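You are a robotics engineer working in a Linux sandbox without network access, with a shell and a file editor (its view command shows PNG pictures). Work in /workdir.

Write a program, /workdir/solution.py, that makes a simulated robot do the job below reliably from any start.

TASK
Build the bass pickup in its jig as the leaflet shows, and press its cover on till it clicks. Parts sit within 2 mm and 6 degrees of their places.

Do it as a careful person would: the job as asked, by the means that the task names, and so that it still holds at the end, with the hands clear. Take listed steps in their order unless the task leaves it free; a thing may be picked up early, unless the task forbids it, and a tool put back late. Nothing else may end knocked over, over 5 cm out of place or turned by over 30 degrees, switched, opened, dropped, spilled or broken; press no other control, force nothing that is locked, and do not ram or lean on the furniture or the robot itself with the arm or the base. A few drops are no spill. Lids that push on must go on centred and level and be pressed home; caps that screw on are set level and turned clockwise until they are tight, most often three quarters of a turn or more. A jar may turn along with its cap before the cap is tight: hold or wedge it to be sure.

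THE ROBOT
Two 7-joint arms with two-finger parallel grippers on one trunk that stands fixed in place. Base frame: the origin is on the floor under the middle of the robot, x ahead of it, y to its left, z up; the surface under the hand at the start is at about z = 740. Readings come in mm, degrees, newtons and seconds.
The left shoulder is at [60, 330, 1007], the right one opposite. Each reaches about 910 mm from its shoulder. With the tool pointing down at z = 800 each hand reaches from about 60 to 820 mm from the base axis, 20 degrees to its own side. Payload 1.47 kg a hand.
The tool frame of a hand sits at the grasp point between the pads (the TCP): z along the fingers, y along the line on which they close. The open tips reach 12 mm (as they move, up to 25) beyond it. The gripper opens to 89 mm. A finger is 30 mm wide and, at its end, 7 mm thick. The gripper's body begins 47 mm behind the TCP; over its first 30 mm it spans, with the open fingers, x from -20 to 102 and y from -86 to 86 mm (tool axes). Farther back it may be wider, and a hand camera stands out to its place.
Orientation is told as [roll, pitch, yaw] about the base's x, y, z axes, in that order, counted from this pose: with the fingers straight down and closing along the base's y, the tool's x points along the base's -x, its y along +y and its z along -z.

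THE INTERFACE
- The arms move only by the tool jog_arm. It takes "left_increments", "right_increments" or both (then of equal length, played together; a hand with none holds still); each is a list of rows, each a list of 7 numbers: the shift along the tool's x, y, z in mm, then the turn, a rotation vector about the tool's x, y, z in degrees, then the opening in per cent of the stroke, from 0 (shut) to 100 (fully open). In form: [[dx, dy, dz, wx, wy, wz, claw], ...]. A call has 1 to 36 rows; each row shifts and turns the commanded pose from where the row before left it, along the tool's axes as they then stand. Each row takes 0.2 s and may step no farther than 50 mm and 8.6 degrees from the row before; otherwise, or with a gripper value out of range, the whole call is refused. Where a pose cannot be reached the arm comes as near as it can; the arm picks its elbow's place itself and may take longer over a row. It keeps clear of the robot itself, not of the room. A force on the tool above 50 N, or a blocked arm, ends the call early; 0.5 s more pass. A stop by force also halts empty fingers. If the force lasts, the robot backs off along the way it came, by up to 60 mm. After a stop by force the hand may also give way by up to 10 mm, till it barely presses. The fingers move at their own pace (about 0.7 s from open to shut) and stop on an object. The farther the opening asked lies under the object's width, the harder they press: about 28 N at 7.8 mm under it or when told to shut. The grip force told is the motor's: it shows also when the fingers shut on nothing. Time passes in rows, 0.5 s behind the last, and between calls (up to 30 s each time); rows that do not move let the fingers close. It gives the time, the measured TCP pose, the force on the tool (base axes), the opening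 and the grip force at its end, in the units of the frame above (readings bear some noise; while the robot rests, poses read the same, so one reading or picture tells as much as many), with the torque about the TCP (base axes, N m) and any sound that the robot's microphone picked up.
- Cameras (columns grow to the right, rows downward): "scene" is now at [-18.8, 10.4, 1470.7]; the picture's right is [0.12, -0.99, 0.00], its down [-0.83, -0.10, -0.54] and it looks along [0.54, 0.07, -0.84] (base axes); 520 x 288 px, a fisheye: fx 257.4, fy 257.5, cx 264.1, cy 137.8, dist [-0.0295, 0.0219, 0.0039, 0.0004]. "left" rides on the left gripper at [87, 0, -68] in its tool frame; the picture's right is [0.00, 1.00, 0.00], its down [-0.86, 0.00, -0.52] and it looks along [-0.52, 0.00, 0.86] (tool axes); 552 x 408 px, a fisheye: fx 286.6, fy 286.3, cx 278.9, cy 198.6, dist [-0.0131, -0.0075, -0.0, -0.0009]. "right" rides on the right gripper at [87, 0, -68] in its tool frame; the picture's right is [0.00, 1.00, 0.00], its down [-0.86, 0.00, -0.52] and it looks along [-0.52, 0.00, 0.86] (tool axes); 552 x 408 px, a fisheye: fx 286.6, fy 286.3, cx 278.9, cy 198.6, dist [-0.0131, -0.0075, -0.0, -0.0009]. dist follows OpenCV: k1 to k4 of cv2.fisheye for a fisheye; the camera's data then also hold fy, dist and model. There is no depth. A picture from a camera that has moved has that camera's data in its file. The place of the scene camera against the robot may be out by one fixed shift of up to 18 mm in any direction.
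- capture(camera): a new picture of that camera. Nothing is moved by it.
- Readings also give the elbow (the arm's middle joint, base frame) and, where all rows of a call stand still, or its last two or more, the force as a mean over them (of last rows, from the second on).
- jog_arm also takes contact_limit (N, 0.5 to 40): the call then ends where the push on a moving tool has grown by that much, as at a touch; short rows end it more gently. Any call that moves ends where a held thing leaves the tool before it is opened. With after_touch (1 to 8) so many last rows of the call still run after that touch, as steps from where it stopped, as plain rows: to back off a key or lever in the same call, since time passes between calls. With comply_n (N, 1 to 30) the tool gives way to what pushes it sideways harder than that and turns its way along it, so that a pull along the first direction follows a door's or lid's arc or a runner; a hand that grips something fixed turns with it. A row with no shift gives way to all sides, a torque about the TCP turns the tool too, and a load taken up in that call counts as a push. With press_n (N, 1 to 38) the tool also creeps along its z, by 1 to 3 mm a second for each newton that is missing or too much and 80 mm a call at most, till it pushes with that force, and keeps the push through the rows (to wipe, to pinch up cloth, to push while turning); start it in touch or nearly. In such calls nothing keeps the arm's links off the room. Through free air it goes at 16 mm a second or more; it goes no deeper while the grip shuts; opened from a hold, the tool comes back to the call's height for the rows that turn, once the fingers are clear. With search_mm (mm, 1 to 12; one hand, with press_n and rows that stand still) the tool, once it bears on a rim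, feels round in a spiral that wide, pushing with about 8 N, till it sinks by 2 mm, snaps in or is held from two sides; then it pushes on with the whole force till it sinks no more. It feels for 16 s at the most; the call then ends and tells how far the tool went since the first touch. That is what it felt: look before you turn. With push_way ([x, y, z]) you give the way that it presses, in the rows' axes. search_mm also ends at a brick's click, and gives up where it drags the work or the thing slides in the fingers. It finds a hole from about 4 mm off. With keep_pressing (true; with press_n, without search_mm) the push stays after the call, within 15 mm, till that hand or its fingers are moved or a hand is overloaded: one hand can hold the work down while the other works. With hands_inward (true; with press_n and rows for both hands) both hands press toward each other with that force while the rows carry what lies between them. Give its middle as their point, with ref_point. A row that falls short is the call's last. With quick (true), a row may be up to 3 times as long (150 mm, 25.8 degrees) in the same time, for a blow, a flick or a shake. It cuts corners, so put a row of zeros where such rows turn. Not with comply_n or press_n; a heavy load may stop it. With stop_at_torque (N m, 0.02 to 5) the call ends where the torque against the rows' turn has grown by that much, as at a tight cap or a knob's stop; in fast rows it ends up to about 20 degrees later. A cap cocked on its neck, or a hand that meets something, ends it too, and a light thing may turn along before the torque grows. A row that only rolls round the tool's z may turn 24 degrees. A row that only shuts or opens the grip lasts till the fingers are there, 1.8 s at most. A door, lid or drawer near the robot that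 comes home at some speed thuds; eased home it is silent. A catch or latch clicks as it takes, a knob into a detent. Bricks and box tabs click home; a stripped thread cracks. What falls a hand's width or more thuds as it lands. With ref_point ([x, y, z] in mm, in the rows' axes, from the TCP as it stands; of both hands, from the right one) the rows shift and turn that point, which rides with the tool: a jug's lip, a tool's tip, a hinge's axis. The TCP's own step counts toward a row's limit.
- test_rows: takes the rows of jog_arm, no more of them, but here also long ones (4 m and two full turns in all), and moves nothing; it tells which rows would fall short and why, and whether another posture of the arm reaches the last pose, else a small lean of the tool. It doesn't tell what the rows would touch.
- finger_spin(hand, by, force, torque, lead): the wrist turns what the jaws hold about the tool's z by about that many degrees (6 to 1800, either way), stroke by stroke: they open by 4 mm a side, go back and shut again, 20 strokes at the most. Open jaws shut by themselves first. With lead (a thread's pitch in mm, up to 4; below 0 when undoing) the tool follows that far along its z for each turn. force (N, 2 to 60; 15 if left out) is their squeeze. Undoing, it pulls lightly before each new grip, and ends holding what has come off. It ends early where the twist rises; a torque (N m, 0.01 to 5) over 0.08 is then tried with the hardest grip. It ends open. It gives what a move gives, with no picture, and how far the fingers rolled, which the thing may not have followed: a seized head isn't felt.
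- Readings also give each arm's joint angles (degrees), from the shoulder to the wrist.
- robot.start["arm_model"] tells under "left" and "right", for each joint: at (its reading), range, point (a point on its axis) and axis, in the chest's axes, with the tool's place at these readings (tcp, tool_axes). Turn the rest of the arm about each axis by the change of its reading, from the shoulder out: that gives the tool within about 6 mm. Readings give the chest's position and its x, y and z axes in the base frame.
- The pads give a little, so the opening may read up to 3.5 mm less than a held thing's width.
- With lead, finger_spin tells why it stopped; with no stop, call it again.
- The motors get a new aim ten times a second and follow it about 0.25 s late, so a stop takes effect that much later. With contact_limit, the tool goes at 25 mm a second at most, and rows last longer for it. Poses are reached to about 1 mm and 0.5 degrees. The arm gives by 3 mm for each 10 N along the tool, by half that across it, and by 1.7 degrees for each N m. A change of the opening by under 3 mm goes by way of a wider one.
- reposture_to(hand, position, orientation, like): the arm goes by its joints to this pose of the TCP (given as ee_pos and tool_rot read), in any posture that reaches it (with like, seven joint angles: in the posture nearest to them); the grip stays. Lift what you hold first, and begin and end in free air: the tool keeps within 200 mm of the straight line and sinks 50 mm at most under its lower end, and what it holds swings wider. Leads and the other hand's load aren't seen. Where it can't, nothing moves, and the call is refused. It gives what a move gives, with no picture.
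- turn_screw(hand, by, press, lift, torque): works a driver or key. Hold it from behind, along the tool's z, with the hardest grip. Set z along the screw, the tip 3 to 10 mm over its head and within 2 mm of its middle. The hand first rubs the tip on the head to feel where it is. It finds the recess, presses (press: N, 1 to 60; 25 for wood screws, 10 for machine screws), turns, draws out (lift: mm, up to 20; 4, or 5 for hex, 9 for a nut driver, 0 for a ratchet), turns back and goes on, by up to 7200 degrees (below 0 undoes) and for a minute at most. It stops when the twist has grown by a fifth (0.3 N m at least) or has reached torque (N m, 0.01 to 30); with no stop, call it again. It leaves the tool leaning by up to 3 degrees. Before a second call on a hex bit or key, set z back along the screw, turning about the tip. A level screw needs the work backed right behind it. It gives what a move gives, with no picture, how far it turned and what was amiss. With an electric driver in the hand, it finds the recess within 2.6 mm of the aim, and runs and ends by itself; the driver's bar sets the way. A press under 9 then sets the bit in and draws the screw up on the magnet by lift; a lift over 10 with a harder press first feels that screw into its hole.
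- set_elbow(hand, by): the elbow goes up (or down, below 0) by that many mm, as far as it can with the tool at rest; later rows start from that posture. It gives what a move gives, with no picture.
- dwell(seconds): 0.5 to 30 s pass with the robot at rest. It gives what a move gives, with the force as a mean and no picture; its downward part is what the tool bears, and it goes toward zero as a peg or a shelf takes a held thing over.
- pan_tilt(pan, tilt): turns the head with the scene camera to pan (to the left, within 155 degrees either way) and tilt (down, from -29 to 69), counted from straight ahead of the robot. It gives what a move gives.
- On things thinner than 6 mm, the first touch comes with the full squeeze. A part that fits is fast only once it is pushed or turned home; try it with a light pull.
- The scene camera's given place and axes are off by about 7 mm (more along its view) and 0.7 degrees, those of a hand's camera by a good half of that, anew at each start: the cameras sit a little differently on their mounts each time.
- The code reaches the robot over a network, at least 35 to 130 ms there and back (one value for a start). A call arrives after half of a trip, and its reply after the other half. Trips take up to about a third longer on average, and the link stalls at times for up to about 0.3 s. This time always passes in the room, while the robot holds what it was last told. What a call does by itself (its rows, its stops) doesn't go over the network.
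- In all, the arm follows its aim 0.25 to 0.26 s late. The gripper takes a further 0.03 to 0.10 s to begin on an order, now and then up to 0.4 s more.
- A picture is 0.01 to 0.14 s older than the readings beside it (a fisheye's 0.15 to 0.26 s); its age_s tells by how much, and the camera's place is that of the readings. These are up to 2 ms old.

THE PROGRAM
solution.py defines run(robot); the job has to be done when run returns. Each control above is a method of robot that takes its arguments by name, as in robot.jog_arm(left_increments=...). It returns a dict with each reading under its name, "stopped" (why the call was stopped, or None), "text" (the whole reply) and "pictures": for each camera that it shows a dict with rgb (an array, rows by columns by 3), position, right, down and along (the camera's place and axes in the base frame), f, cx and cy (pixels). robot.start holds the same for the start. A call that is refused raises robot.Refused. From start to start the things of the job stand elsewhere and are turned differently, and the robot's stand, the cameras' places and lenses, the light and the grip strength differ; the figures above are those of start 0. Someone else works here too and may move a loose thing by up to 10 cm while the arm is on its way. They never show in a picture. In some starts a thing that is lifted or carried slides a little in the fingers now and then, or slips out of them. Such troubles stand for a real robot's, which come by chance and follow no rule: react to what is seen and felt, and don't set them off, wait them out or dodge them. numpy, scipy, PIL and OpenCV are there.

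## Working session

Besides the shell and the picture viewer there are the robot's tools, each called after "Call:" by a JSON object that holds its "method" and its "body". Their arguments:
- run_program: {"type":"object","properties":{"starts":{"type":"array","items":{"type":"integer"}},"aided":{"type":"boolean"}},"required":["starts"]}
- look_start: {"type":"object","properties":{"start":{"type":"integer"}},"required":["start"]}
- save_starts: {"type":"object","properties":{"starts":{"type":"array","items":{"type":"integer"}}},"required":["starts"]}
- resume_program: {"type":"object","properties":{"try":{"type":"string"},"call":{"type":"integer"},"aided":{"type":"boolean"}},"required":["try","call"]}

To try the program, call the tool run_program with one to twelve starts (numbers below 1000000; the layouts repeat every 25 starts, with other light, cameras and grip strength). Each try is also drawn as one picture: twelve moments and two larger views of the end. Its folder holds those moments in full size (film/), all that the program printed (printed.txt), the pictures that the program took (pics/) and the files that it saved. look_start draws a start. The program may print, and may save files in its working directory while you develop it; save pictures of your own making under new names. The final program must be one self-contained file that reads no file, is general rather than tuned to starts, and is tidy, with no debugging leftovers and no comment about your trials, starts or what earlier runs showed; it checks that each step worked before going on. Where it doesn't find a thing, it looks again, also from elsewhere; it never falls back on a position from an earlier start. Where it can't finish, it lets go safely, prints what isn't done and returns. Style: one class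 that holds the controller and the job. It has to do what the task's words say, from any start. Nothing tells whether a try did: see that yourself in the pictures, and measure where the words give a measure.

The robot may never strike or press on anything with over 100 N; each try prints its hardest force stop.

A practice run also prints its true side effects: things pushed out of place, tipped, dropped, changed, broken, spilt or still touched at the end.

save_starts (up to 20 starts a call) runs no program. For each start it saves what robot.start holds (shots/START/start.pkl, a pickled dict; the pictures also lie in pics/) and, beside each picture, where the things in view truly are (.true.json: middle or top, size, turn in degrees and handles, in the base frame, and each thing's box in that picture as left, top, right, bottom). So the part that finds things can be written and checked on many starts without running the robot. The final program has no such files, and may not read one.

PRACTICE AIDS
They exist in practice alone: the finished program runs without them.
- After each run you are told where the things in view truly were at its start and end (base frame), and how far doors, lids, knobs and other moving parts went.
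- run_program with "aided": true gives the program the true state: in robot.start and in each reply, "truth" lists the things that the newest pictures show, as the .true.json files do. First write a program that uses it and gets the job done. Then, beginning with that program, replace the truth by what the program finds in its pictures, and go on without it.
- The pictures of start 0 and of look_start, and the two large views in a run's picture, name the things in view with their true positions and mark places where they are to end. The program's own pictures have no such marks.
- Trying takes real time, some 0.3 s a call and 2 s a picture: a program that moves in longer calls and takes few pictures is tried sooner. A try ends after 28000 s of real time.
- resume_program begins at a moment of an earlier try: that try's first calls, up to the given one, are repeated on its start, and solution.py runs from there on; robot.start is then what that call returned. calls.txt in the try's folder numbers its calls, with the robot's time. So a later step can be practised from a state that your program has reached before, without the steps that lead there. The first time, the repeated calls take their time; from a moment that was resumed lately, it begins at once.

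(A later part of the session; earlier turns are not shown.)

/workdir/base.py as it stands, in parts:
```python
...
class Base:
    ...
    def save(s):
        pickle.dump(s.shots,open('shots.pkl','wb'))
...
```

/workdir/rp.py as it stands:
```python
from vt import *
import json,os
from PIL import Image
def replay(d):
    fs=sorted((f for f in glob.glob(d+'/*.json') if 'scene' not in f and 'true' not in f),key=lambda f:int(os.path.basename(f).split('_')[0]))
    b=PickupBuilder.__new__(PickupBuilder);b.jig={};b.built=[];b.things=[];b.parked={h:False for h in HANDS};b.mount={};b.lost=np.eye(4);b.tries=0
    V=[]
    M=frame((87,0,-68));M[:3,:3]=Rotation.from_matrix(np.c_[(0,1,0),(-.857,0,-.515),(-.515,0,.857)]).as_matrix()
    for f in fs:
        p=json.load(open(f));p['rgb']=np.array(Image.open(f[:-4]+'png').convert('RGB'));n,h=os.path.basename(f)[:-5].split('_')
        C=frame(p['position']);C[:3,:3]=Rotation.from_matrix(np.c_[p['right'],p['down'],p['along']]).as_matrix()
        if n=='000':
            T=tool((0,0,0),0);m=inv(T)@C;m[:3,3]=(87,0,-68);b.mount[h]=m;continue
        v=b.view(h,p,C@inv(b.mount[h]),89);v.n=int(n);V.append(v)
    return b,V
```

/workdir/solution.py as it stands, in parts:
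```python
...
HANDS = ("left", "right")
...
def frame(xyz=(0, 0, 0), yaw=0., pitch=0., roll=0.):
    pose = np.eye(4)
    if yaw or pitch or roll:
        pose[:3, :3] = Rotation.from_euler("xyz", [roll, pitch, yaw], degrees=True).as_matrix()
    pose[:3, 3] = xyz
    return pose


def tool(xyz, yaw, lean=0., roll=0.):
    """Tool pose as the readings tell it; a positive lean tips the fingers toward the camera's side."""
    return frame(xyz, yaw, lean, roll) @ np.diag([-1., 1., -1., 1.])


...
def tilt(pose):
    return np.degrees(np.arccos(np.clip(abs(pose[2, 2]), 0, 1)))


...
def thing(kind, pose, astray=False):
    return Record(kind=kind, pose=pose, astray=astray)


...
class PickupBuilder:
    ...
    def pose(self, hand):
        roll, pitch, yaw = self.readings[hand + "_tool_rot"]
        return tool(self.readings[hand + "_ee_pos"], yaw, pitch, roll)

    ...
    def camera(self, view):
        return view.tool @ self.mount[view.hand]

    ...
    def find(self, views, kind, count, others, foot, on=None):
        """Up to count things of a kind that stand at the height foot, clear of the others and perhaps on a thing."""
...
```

View /workdir/v/end057.png

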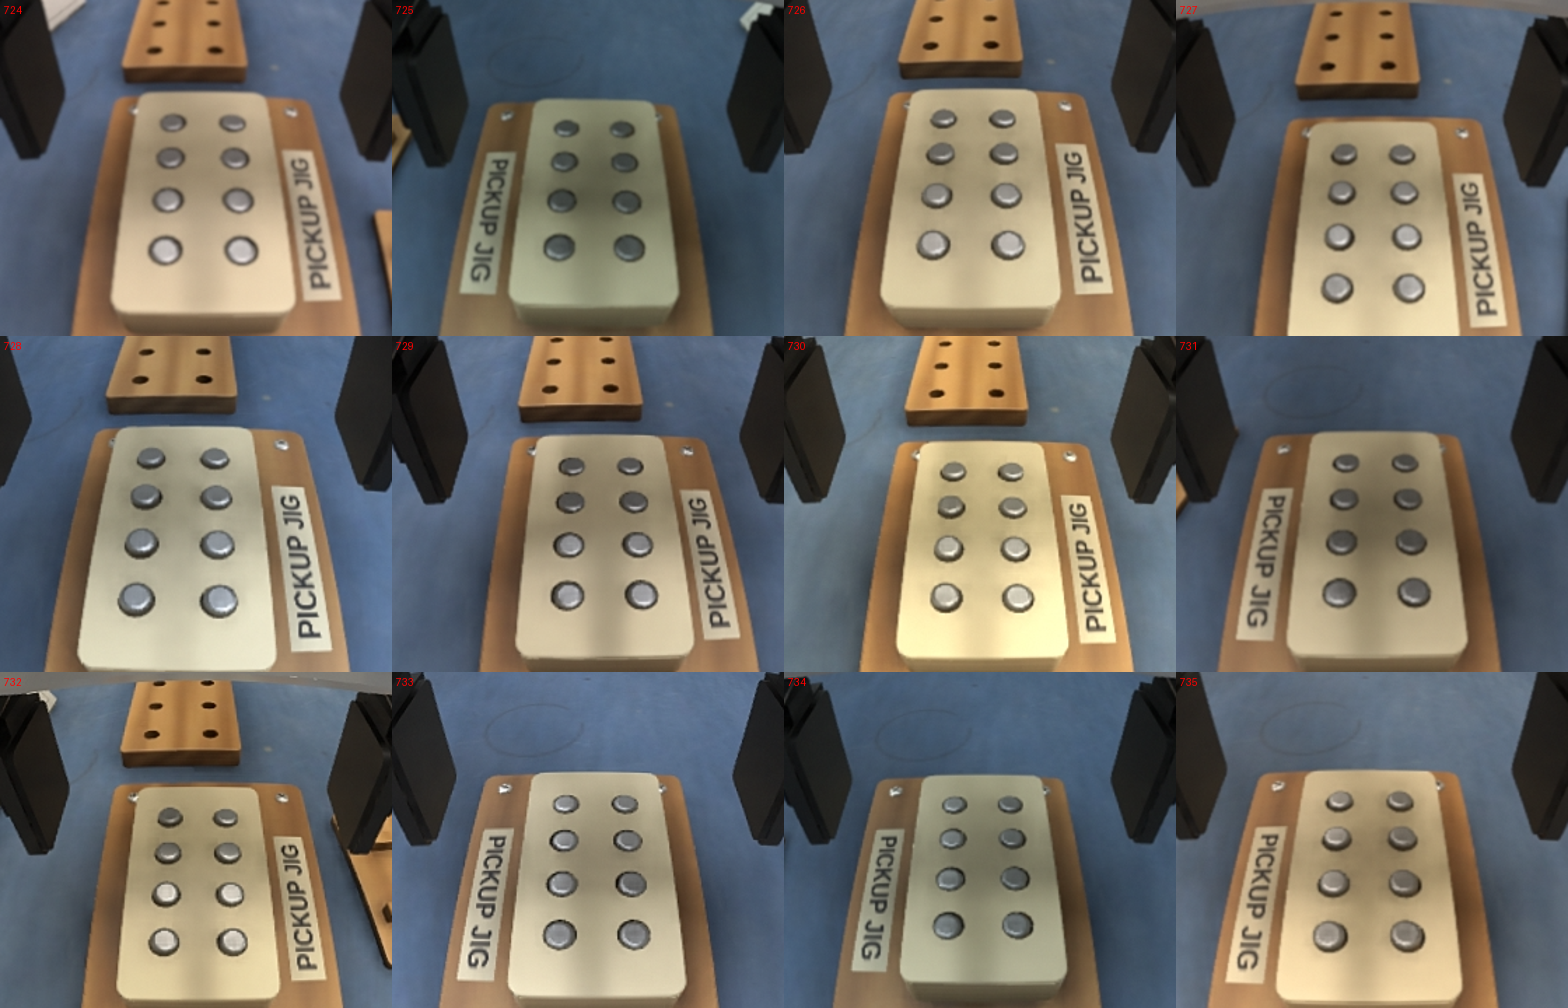

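View /workdir/runs/057_start730/film.png

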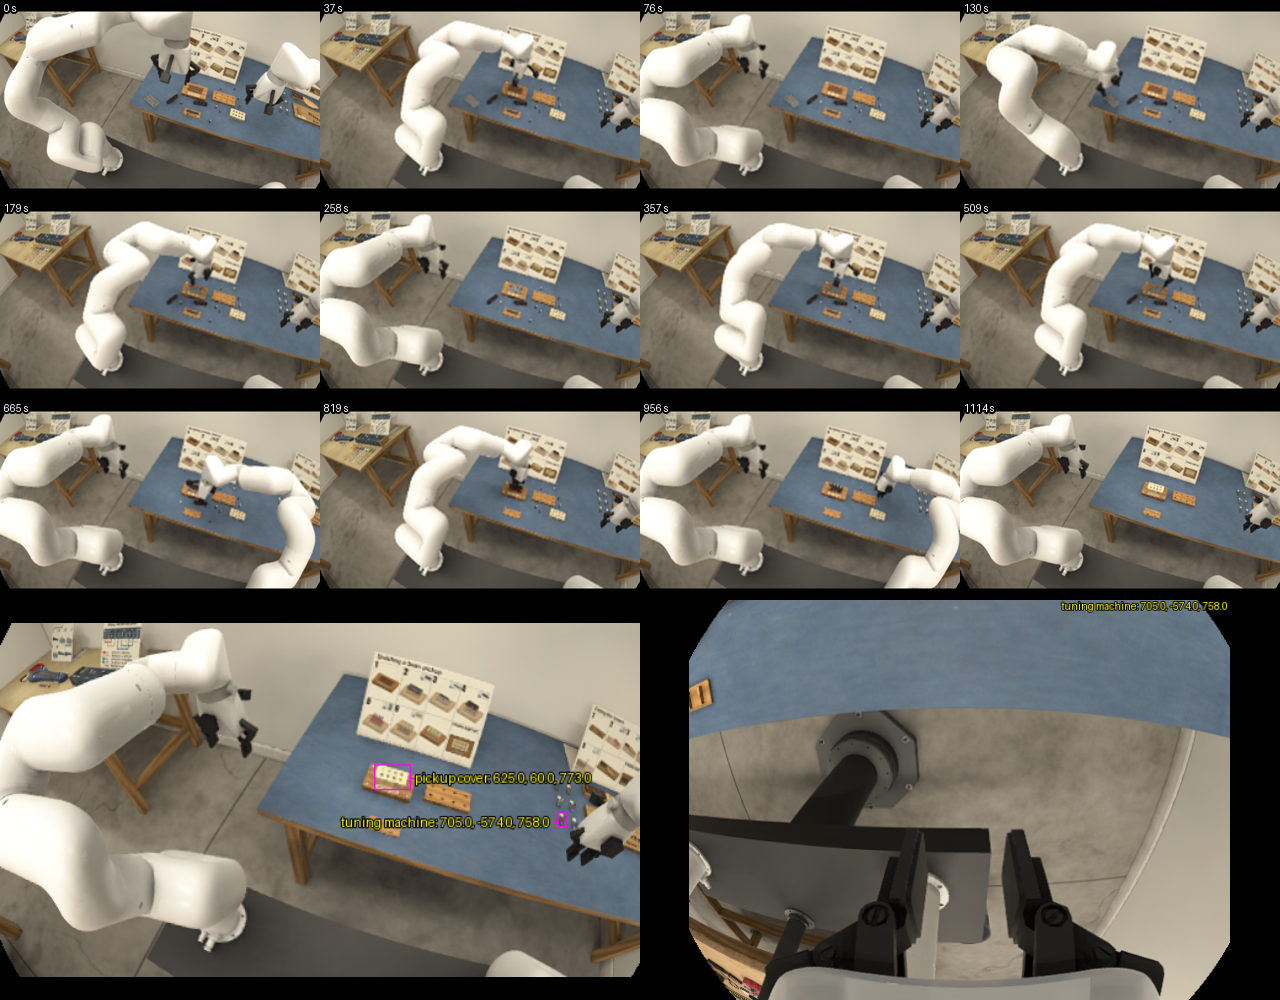

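```bash
cd /workdir; python3 - <<'E'
import glob,os
from PIL import Image,ImageDraw
ims=[]
for s in range(724,736):
    im=Image.open(sorted(glob.glob(f'/workdir/runs/057_start{s}/film/*.png'))[-1]).convert('RGB');w,h=im.size
    im=im.crop((int(.38*w),int(.2*h),int(.82*w),int(.8*h))).resize((400,300),Image.BICUBIC);ImageDraw.Draw(im).text((4,4),str(s),fill=(255,0,0));ims.append(im)
S=Image.new('RGB',(1600,900))
for i,im in enumerate(ims): S.paste(im,(400*(i%4),300*(i//4)))
S.save('/workdir/v/end057b.png')
E
cat > d16.py <<'E'
from rp import *
b,V=replay('runs/057_start732/pics');J=frame((575,110,759),-90);b.jig={h:J for h in HANDS}
sv=[abs(b.camera(v)[2,3]-999)<12 for v in V];i=0
while i<len(V):
    j=i
    while j<len(V) and sv[j] and j<i+8: j+=1
    if j-i>5:
        r=b.find(V[i:j],'pole',8,[thing('jig',J)],740);print(V[i].n,len(r),sorted(np.round(x.pose[:2,3]).astype(int).tolist() for x in r))
    i=max(j,i+1)
print('steep',[(v.n,round(tilt(v.tool)),v.tool[:3,3].round()) for v in V if tilt(v.tool)>58])
E
python3 d16.py; grep -n -i -E "\bopen\(|pickle|truth|start [0-9]|debug" solution.py | head
```

```text
736 0 []
851 1 [[335, 252]]
steep [(895, 63, array([436.,   5., 854.])), (899, 63, array([434.,   7., 795.]))]
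```

View /workdir/v/end057b.png

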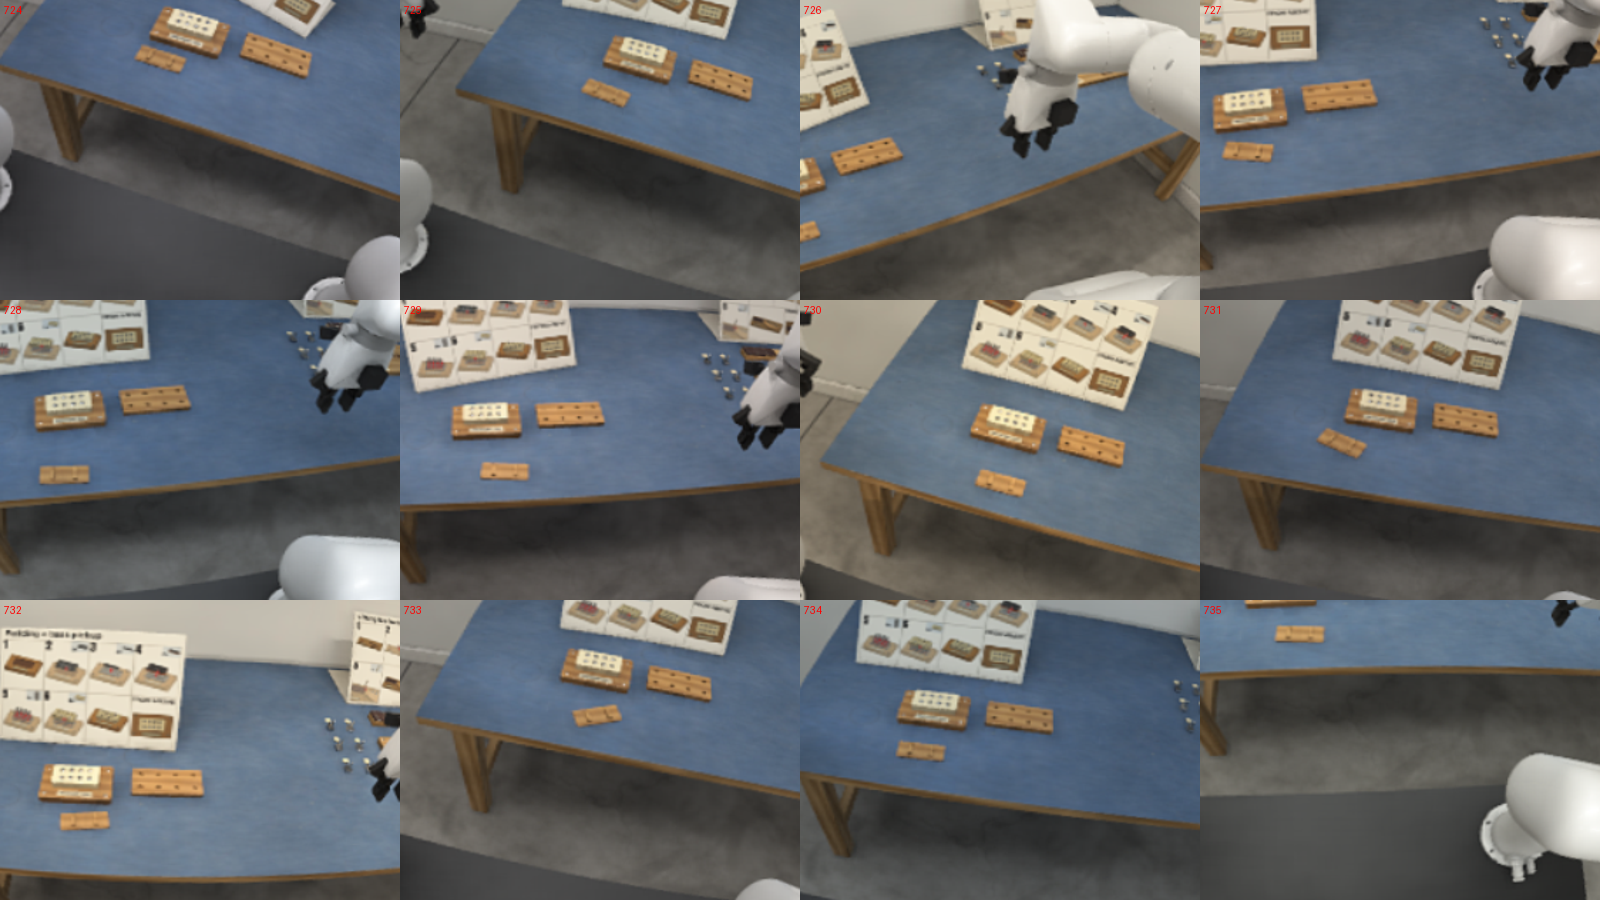

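```bash
cd /workdir; cat > d17.py <<'E'
from rp import *
for s in range(724,736):
    b,V=replay('runs/057_start%d/pics'%s);print(s,[v.n for v in V if abs(tilt(v.tool)-63)<2.5])
a=[Image.open(sorted(glob.glob(f'runs/057_start{s}/film/*.png'))[-1]).convert('RGB') for s in (726,735)]
Image.fromarray(np.hstack([np.array(i.resize((780,432))) for i in a])).save('v/end057c.png')
E
python3 d17.py; cmp solution.py runs/057_start735/solution.py && echo shipped-is-tested
```

```text
724 []
725 []
726 []
727 []
728 [749, 753]
729 []
730 []
731 []
732 [895, 899]
733 []
734 []
735 []
shipped-is-tested
```

View /workdir/v/end057c.png

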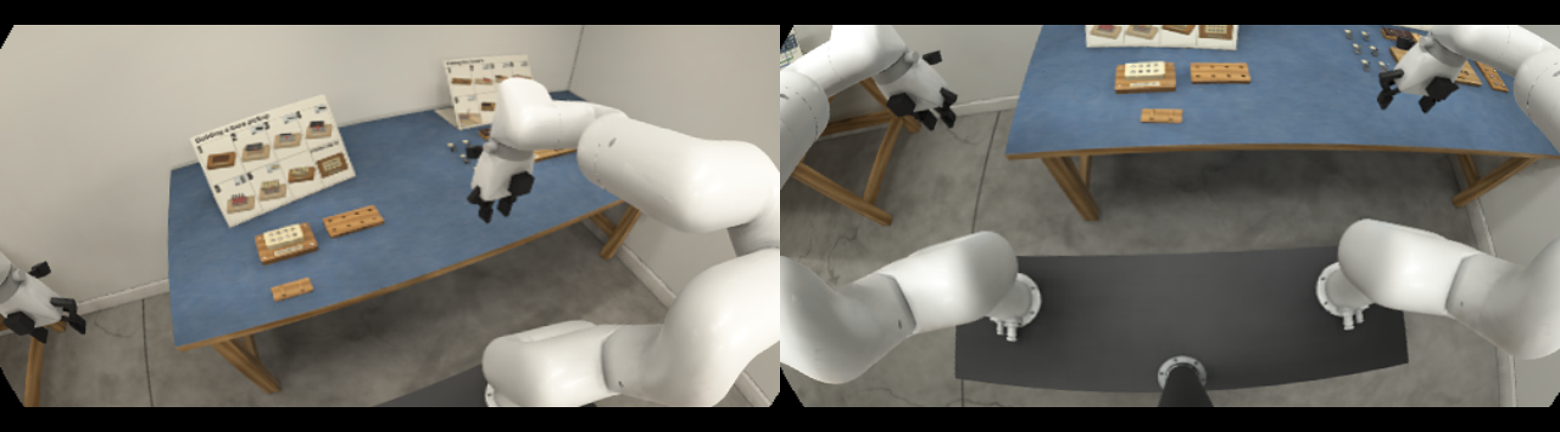

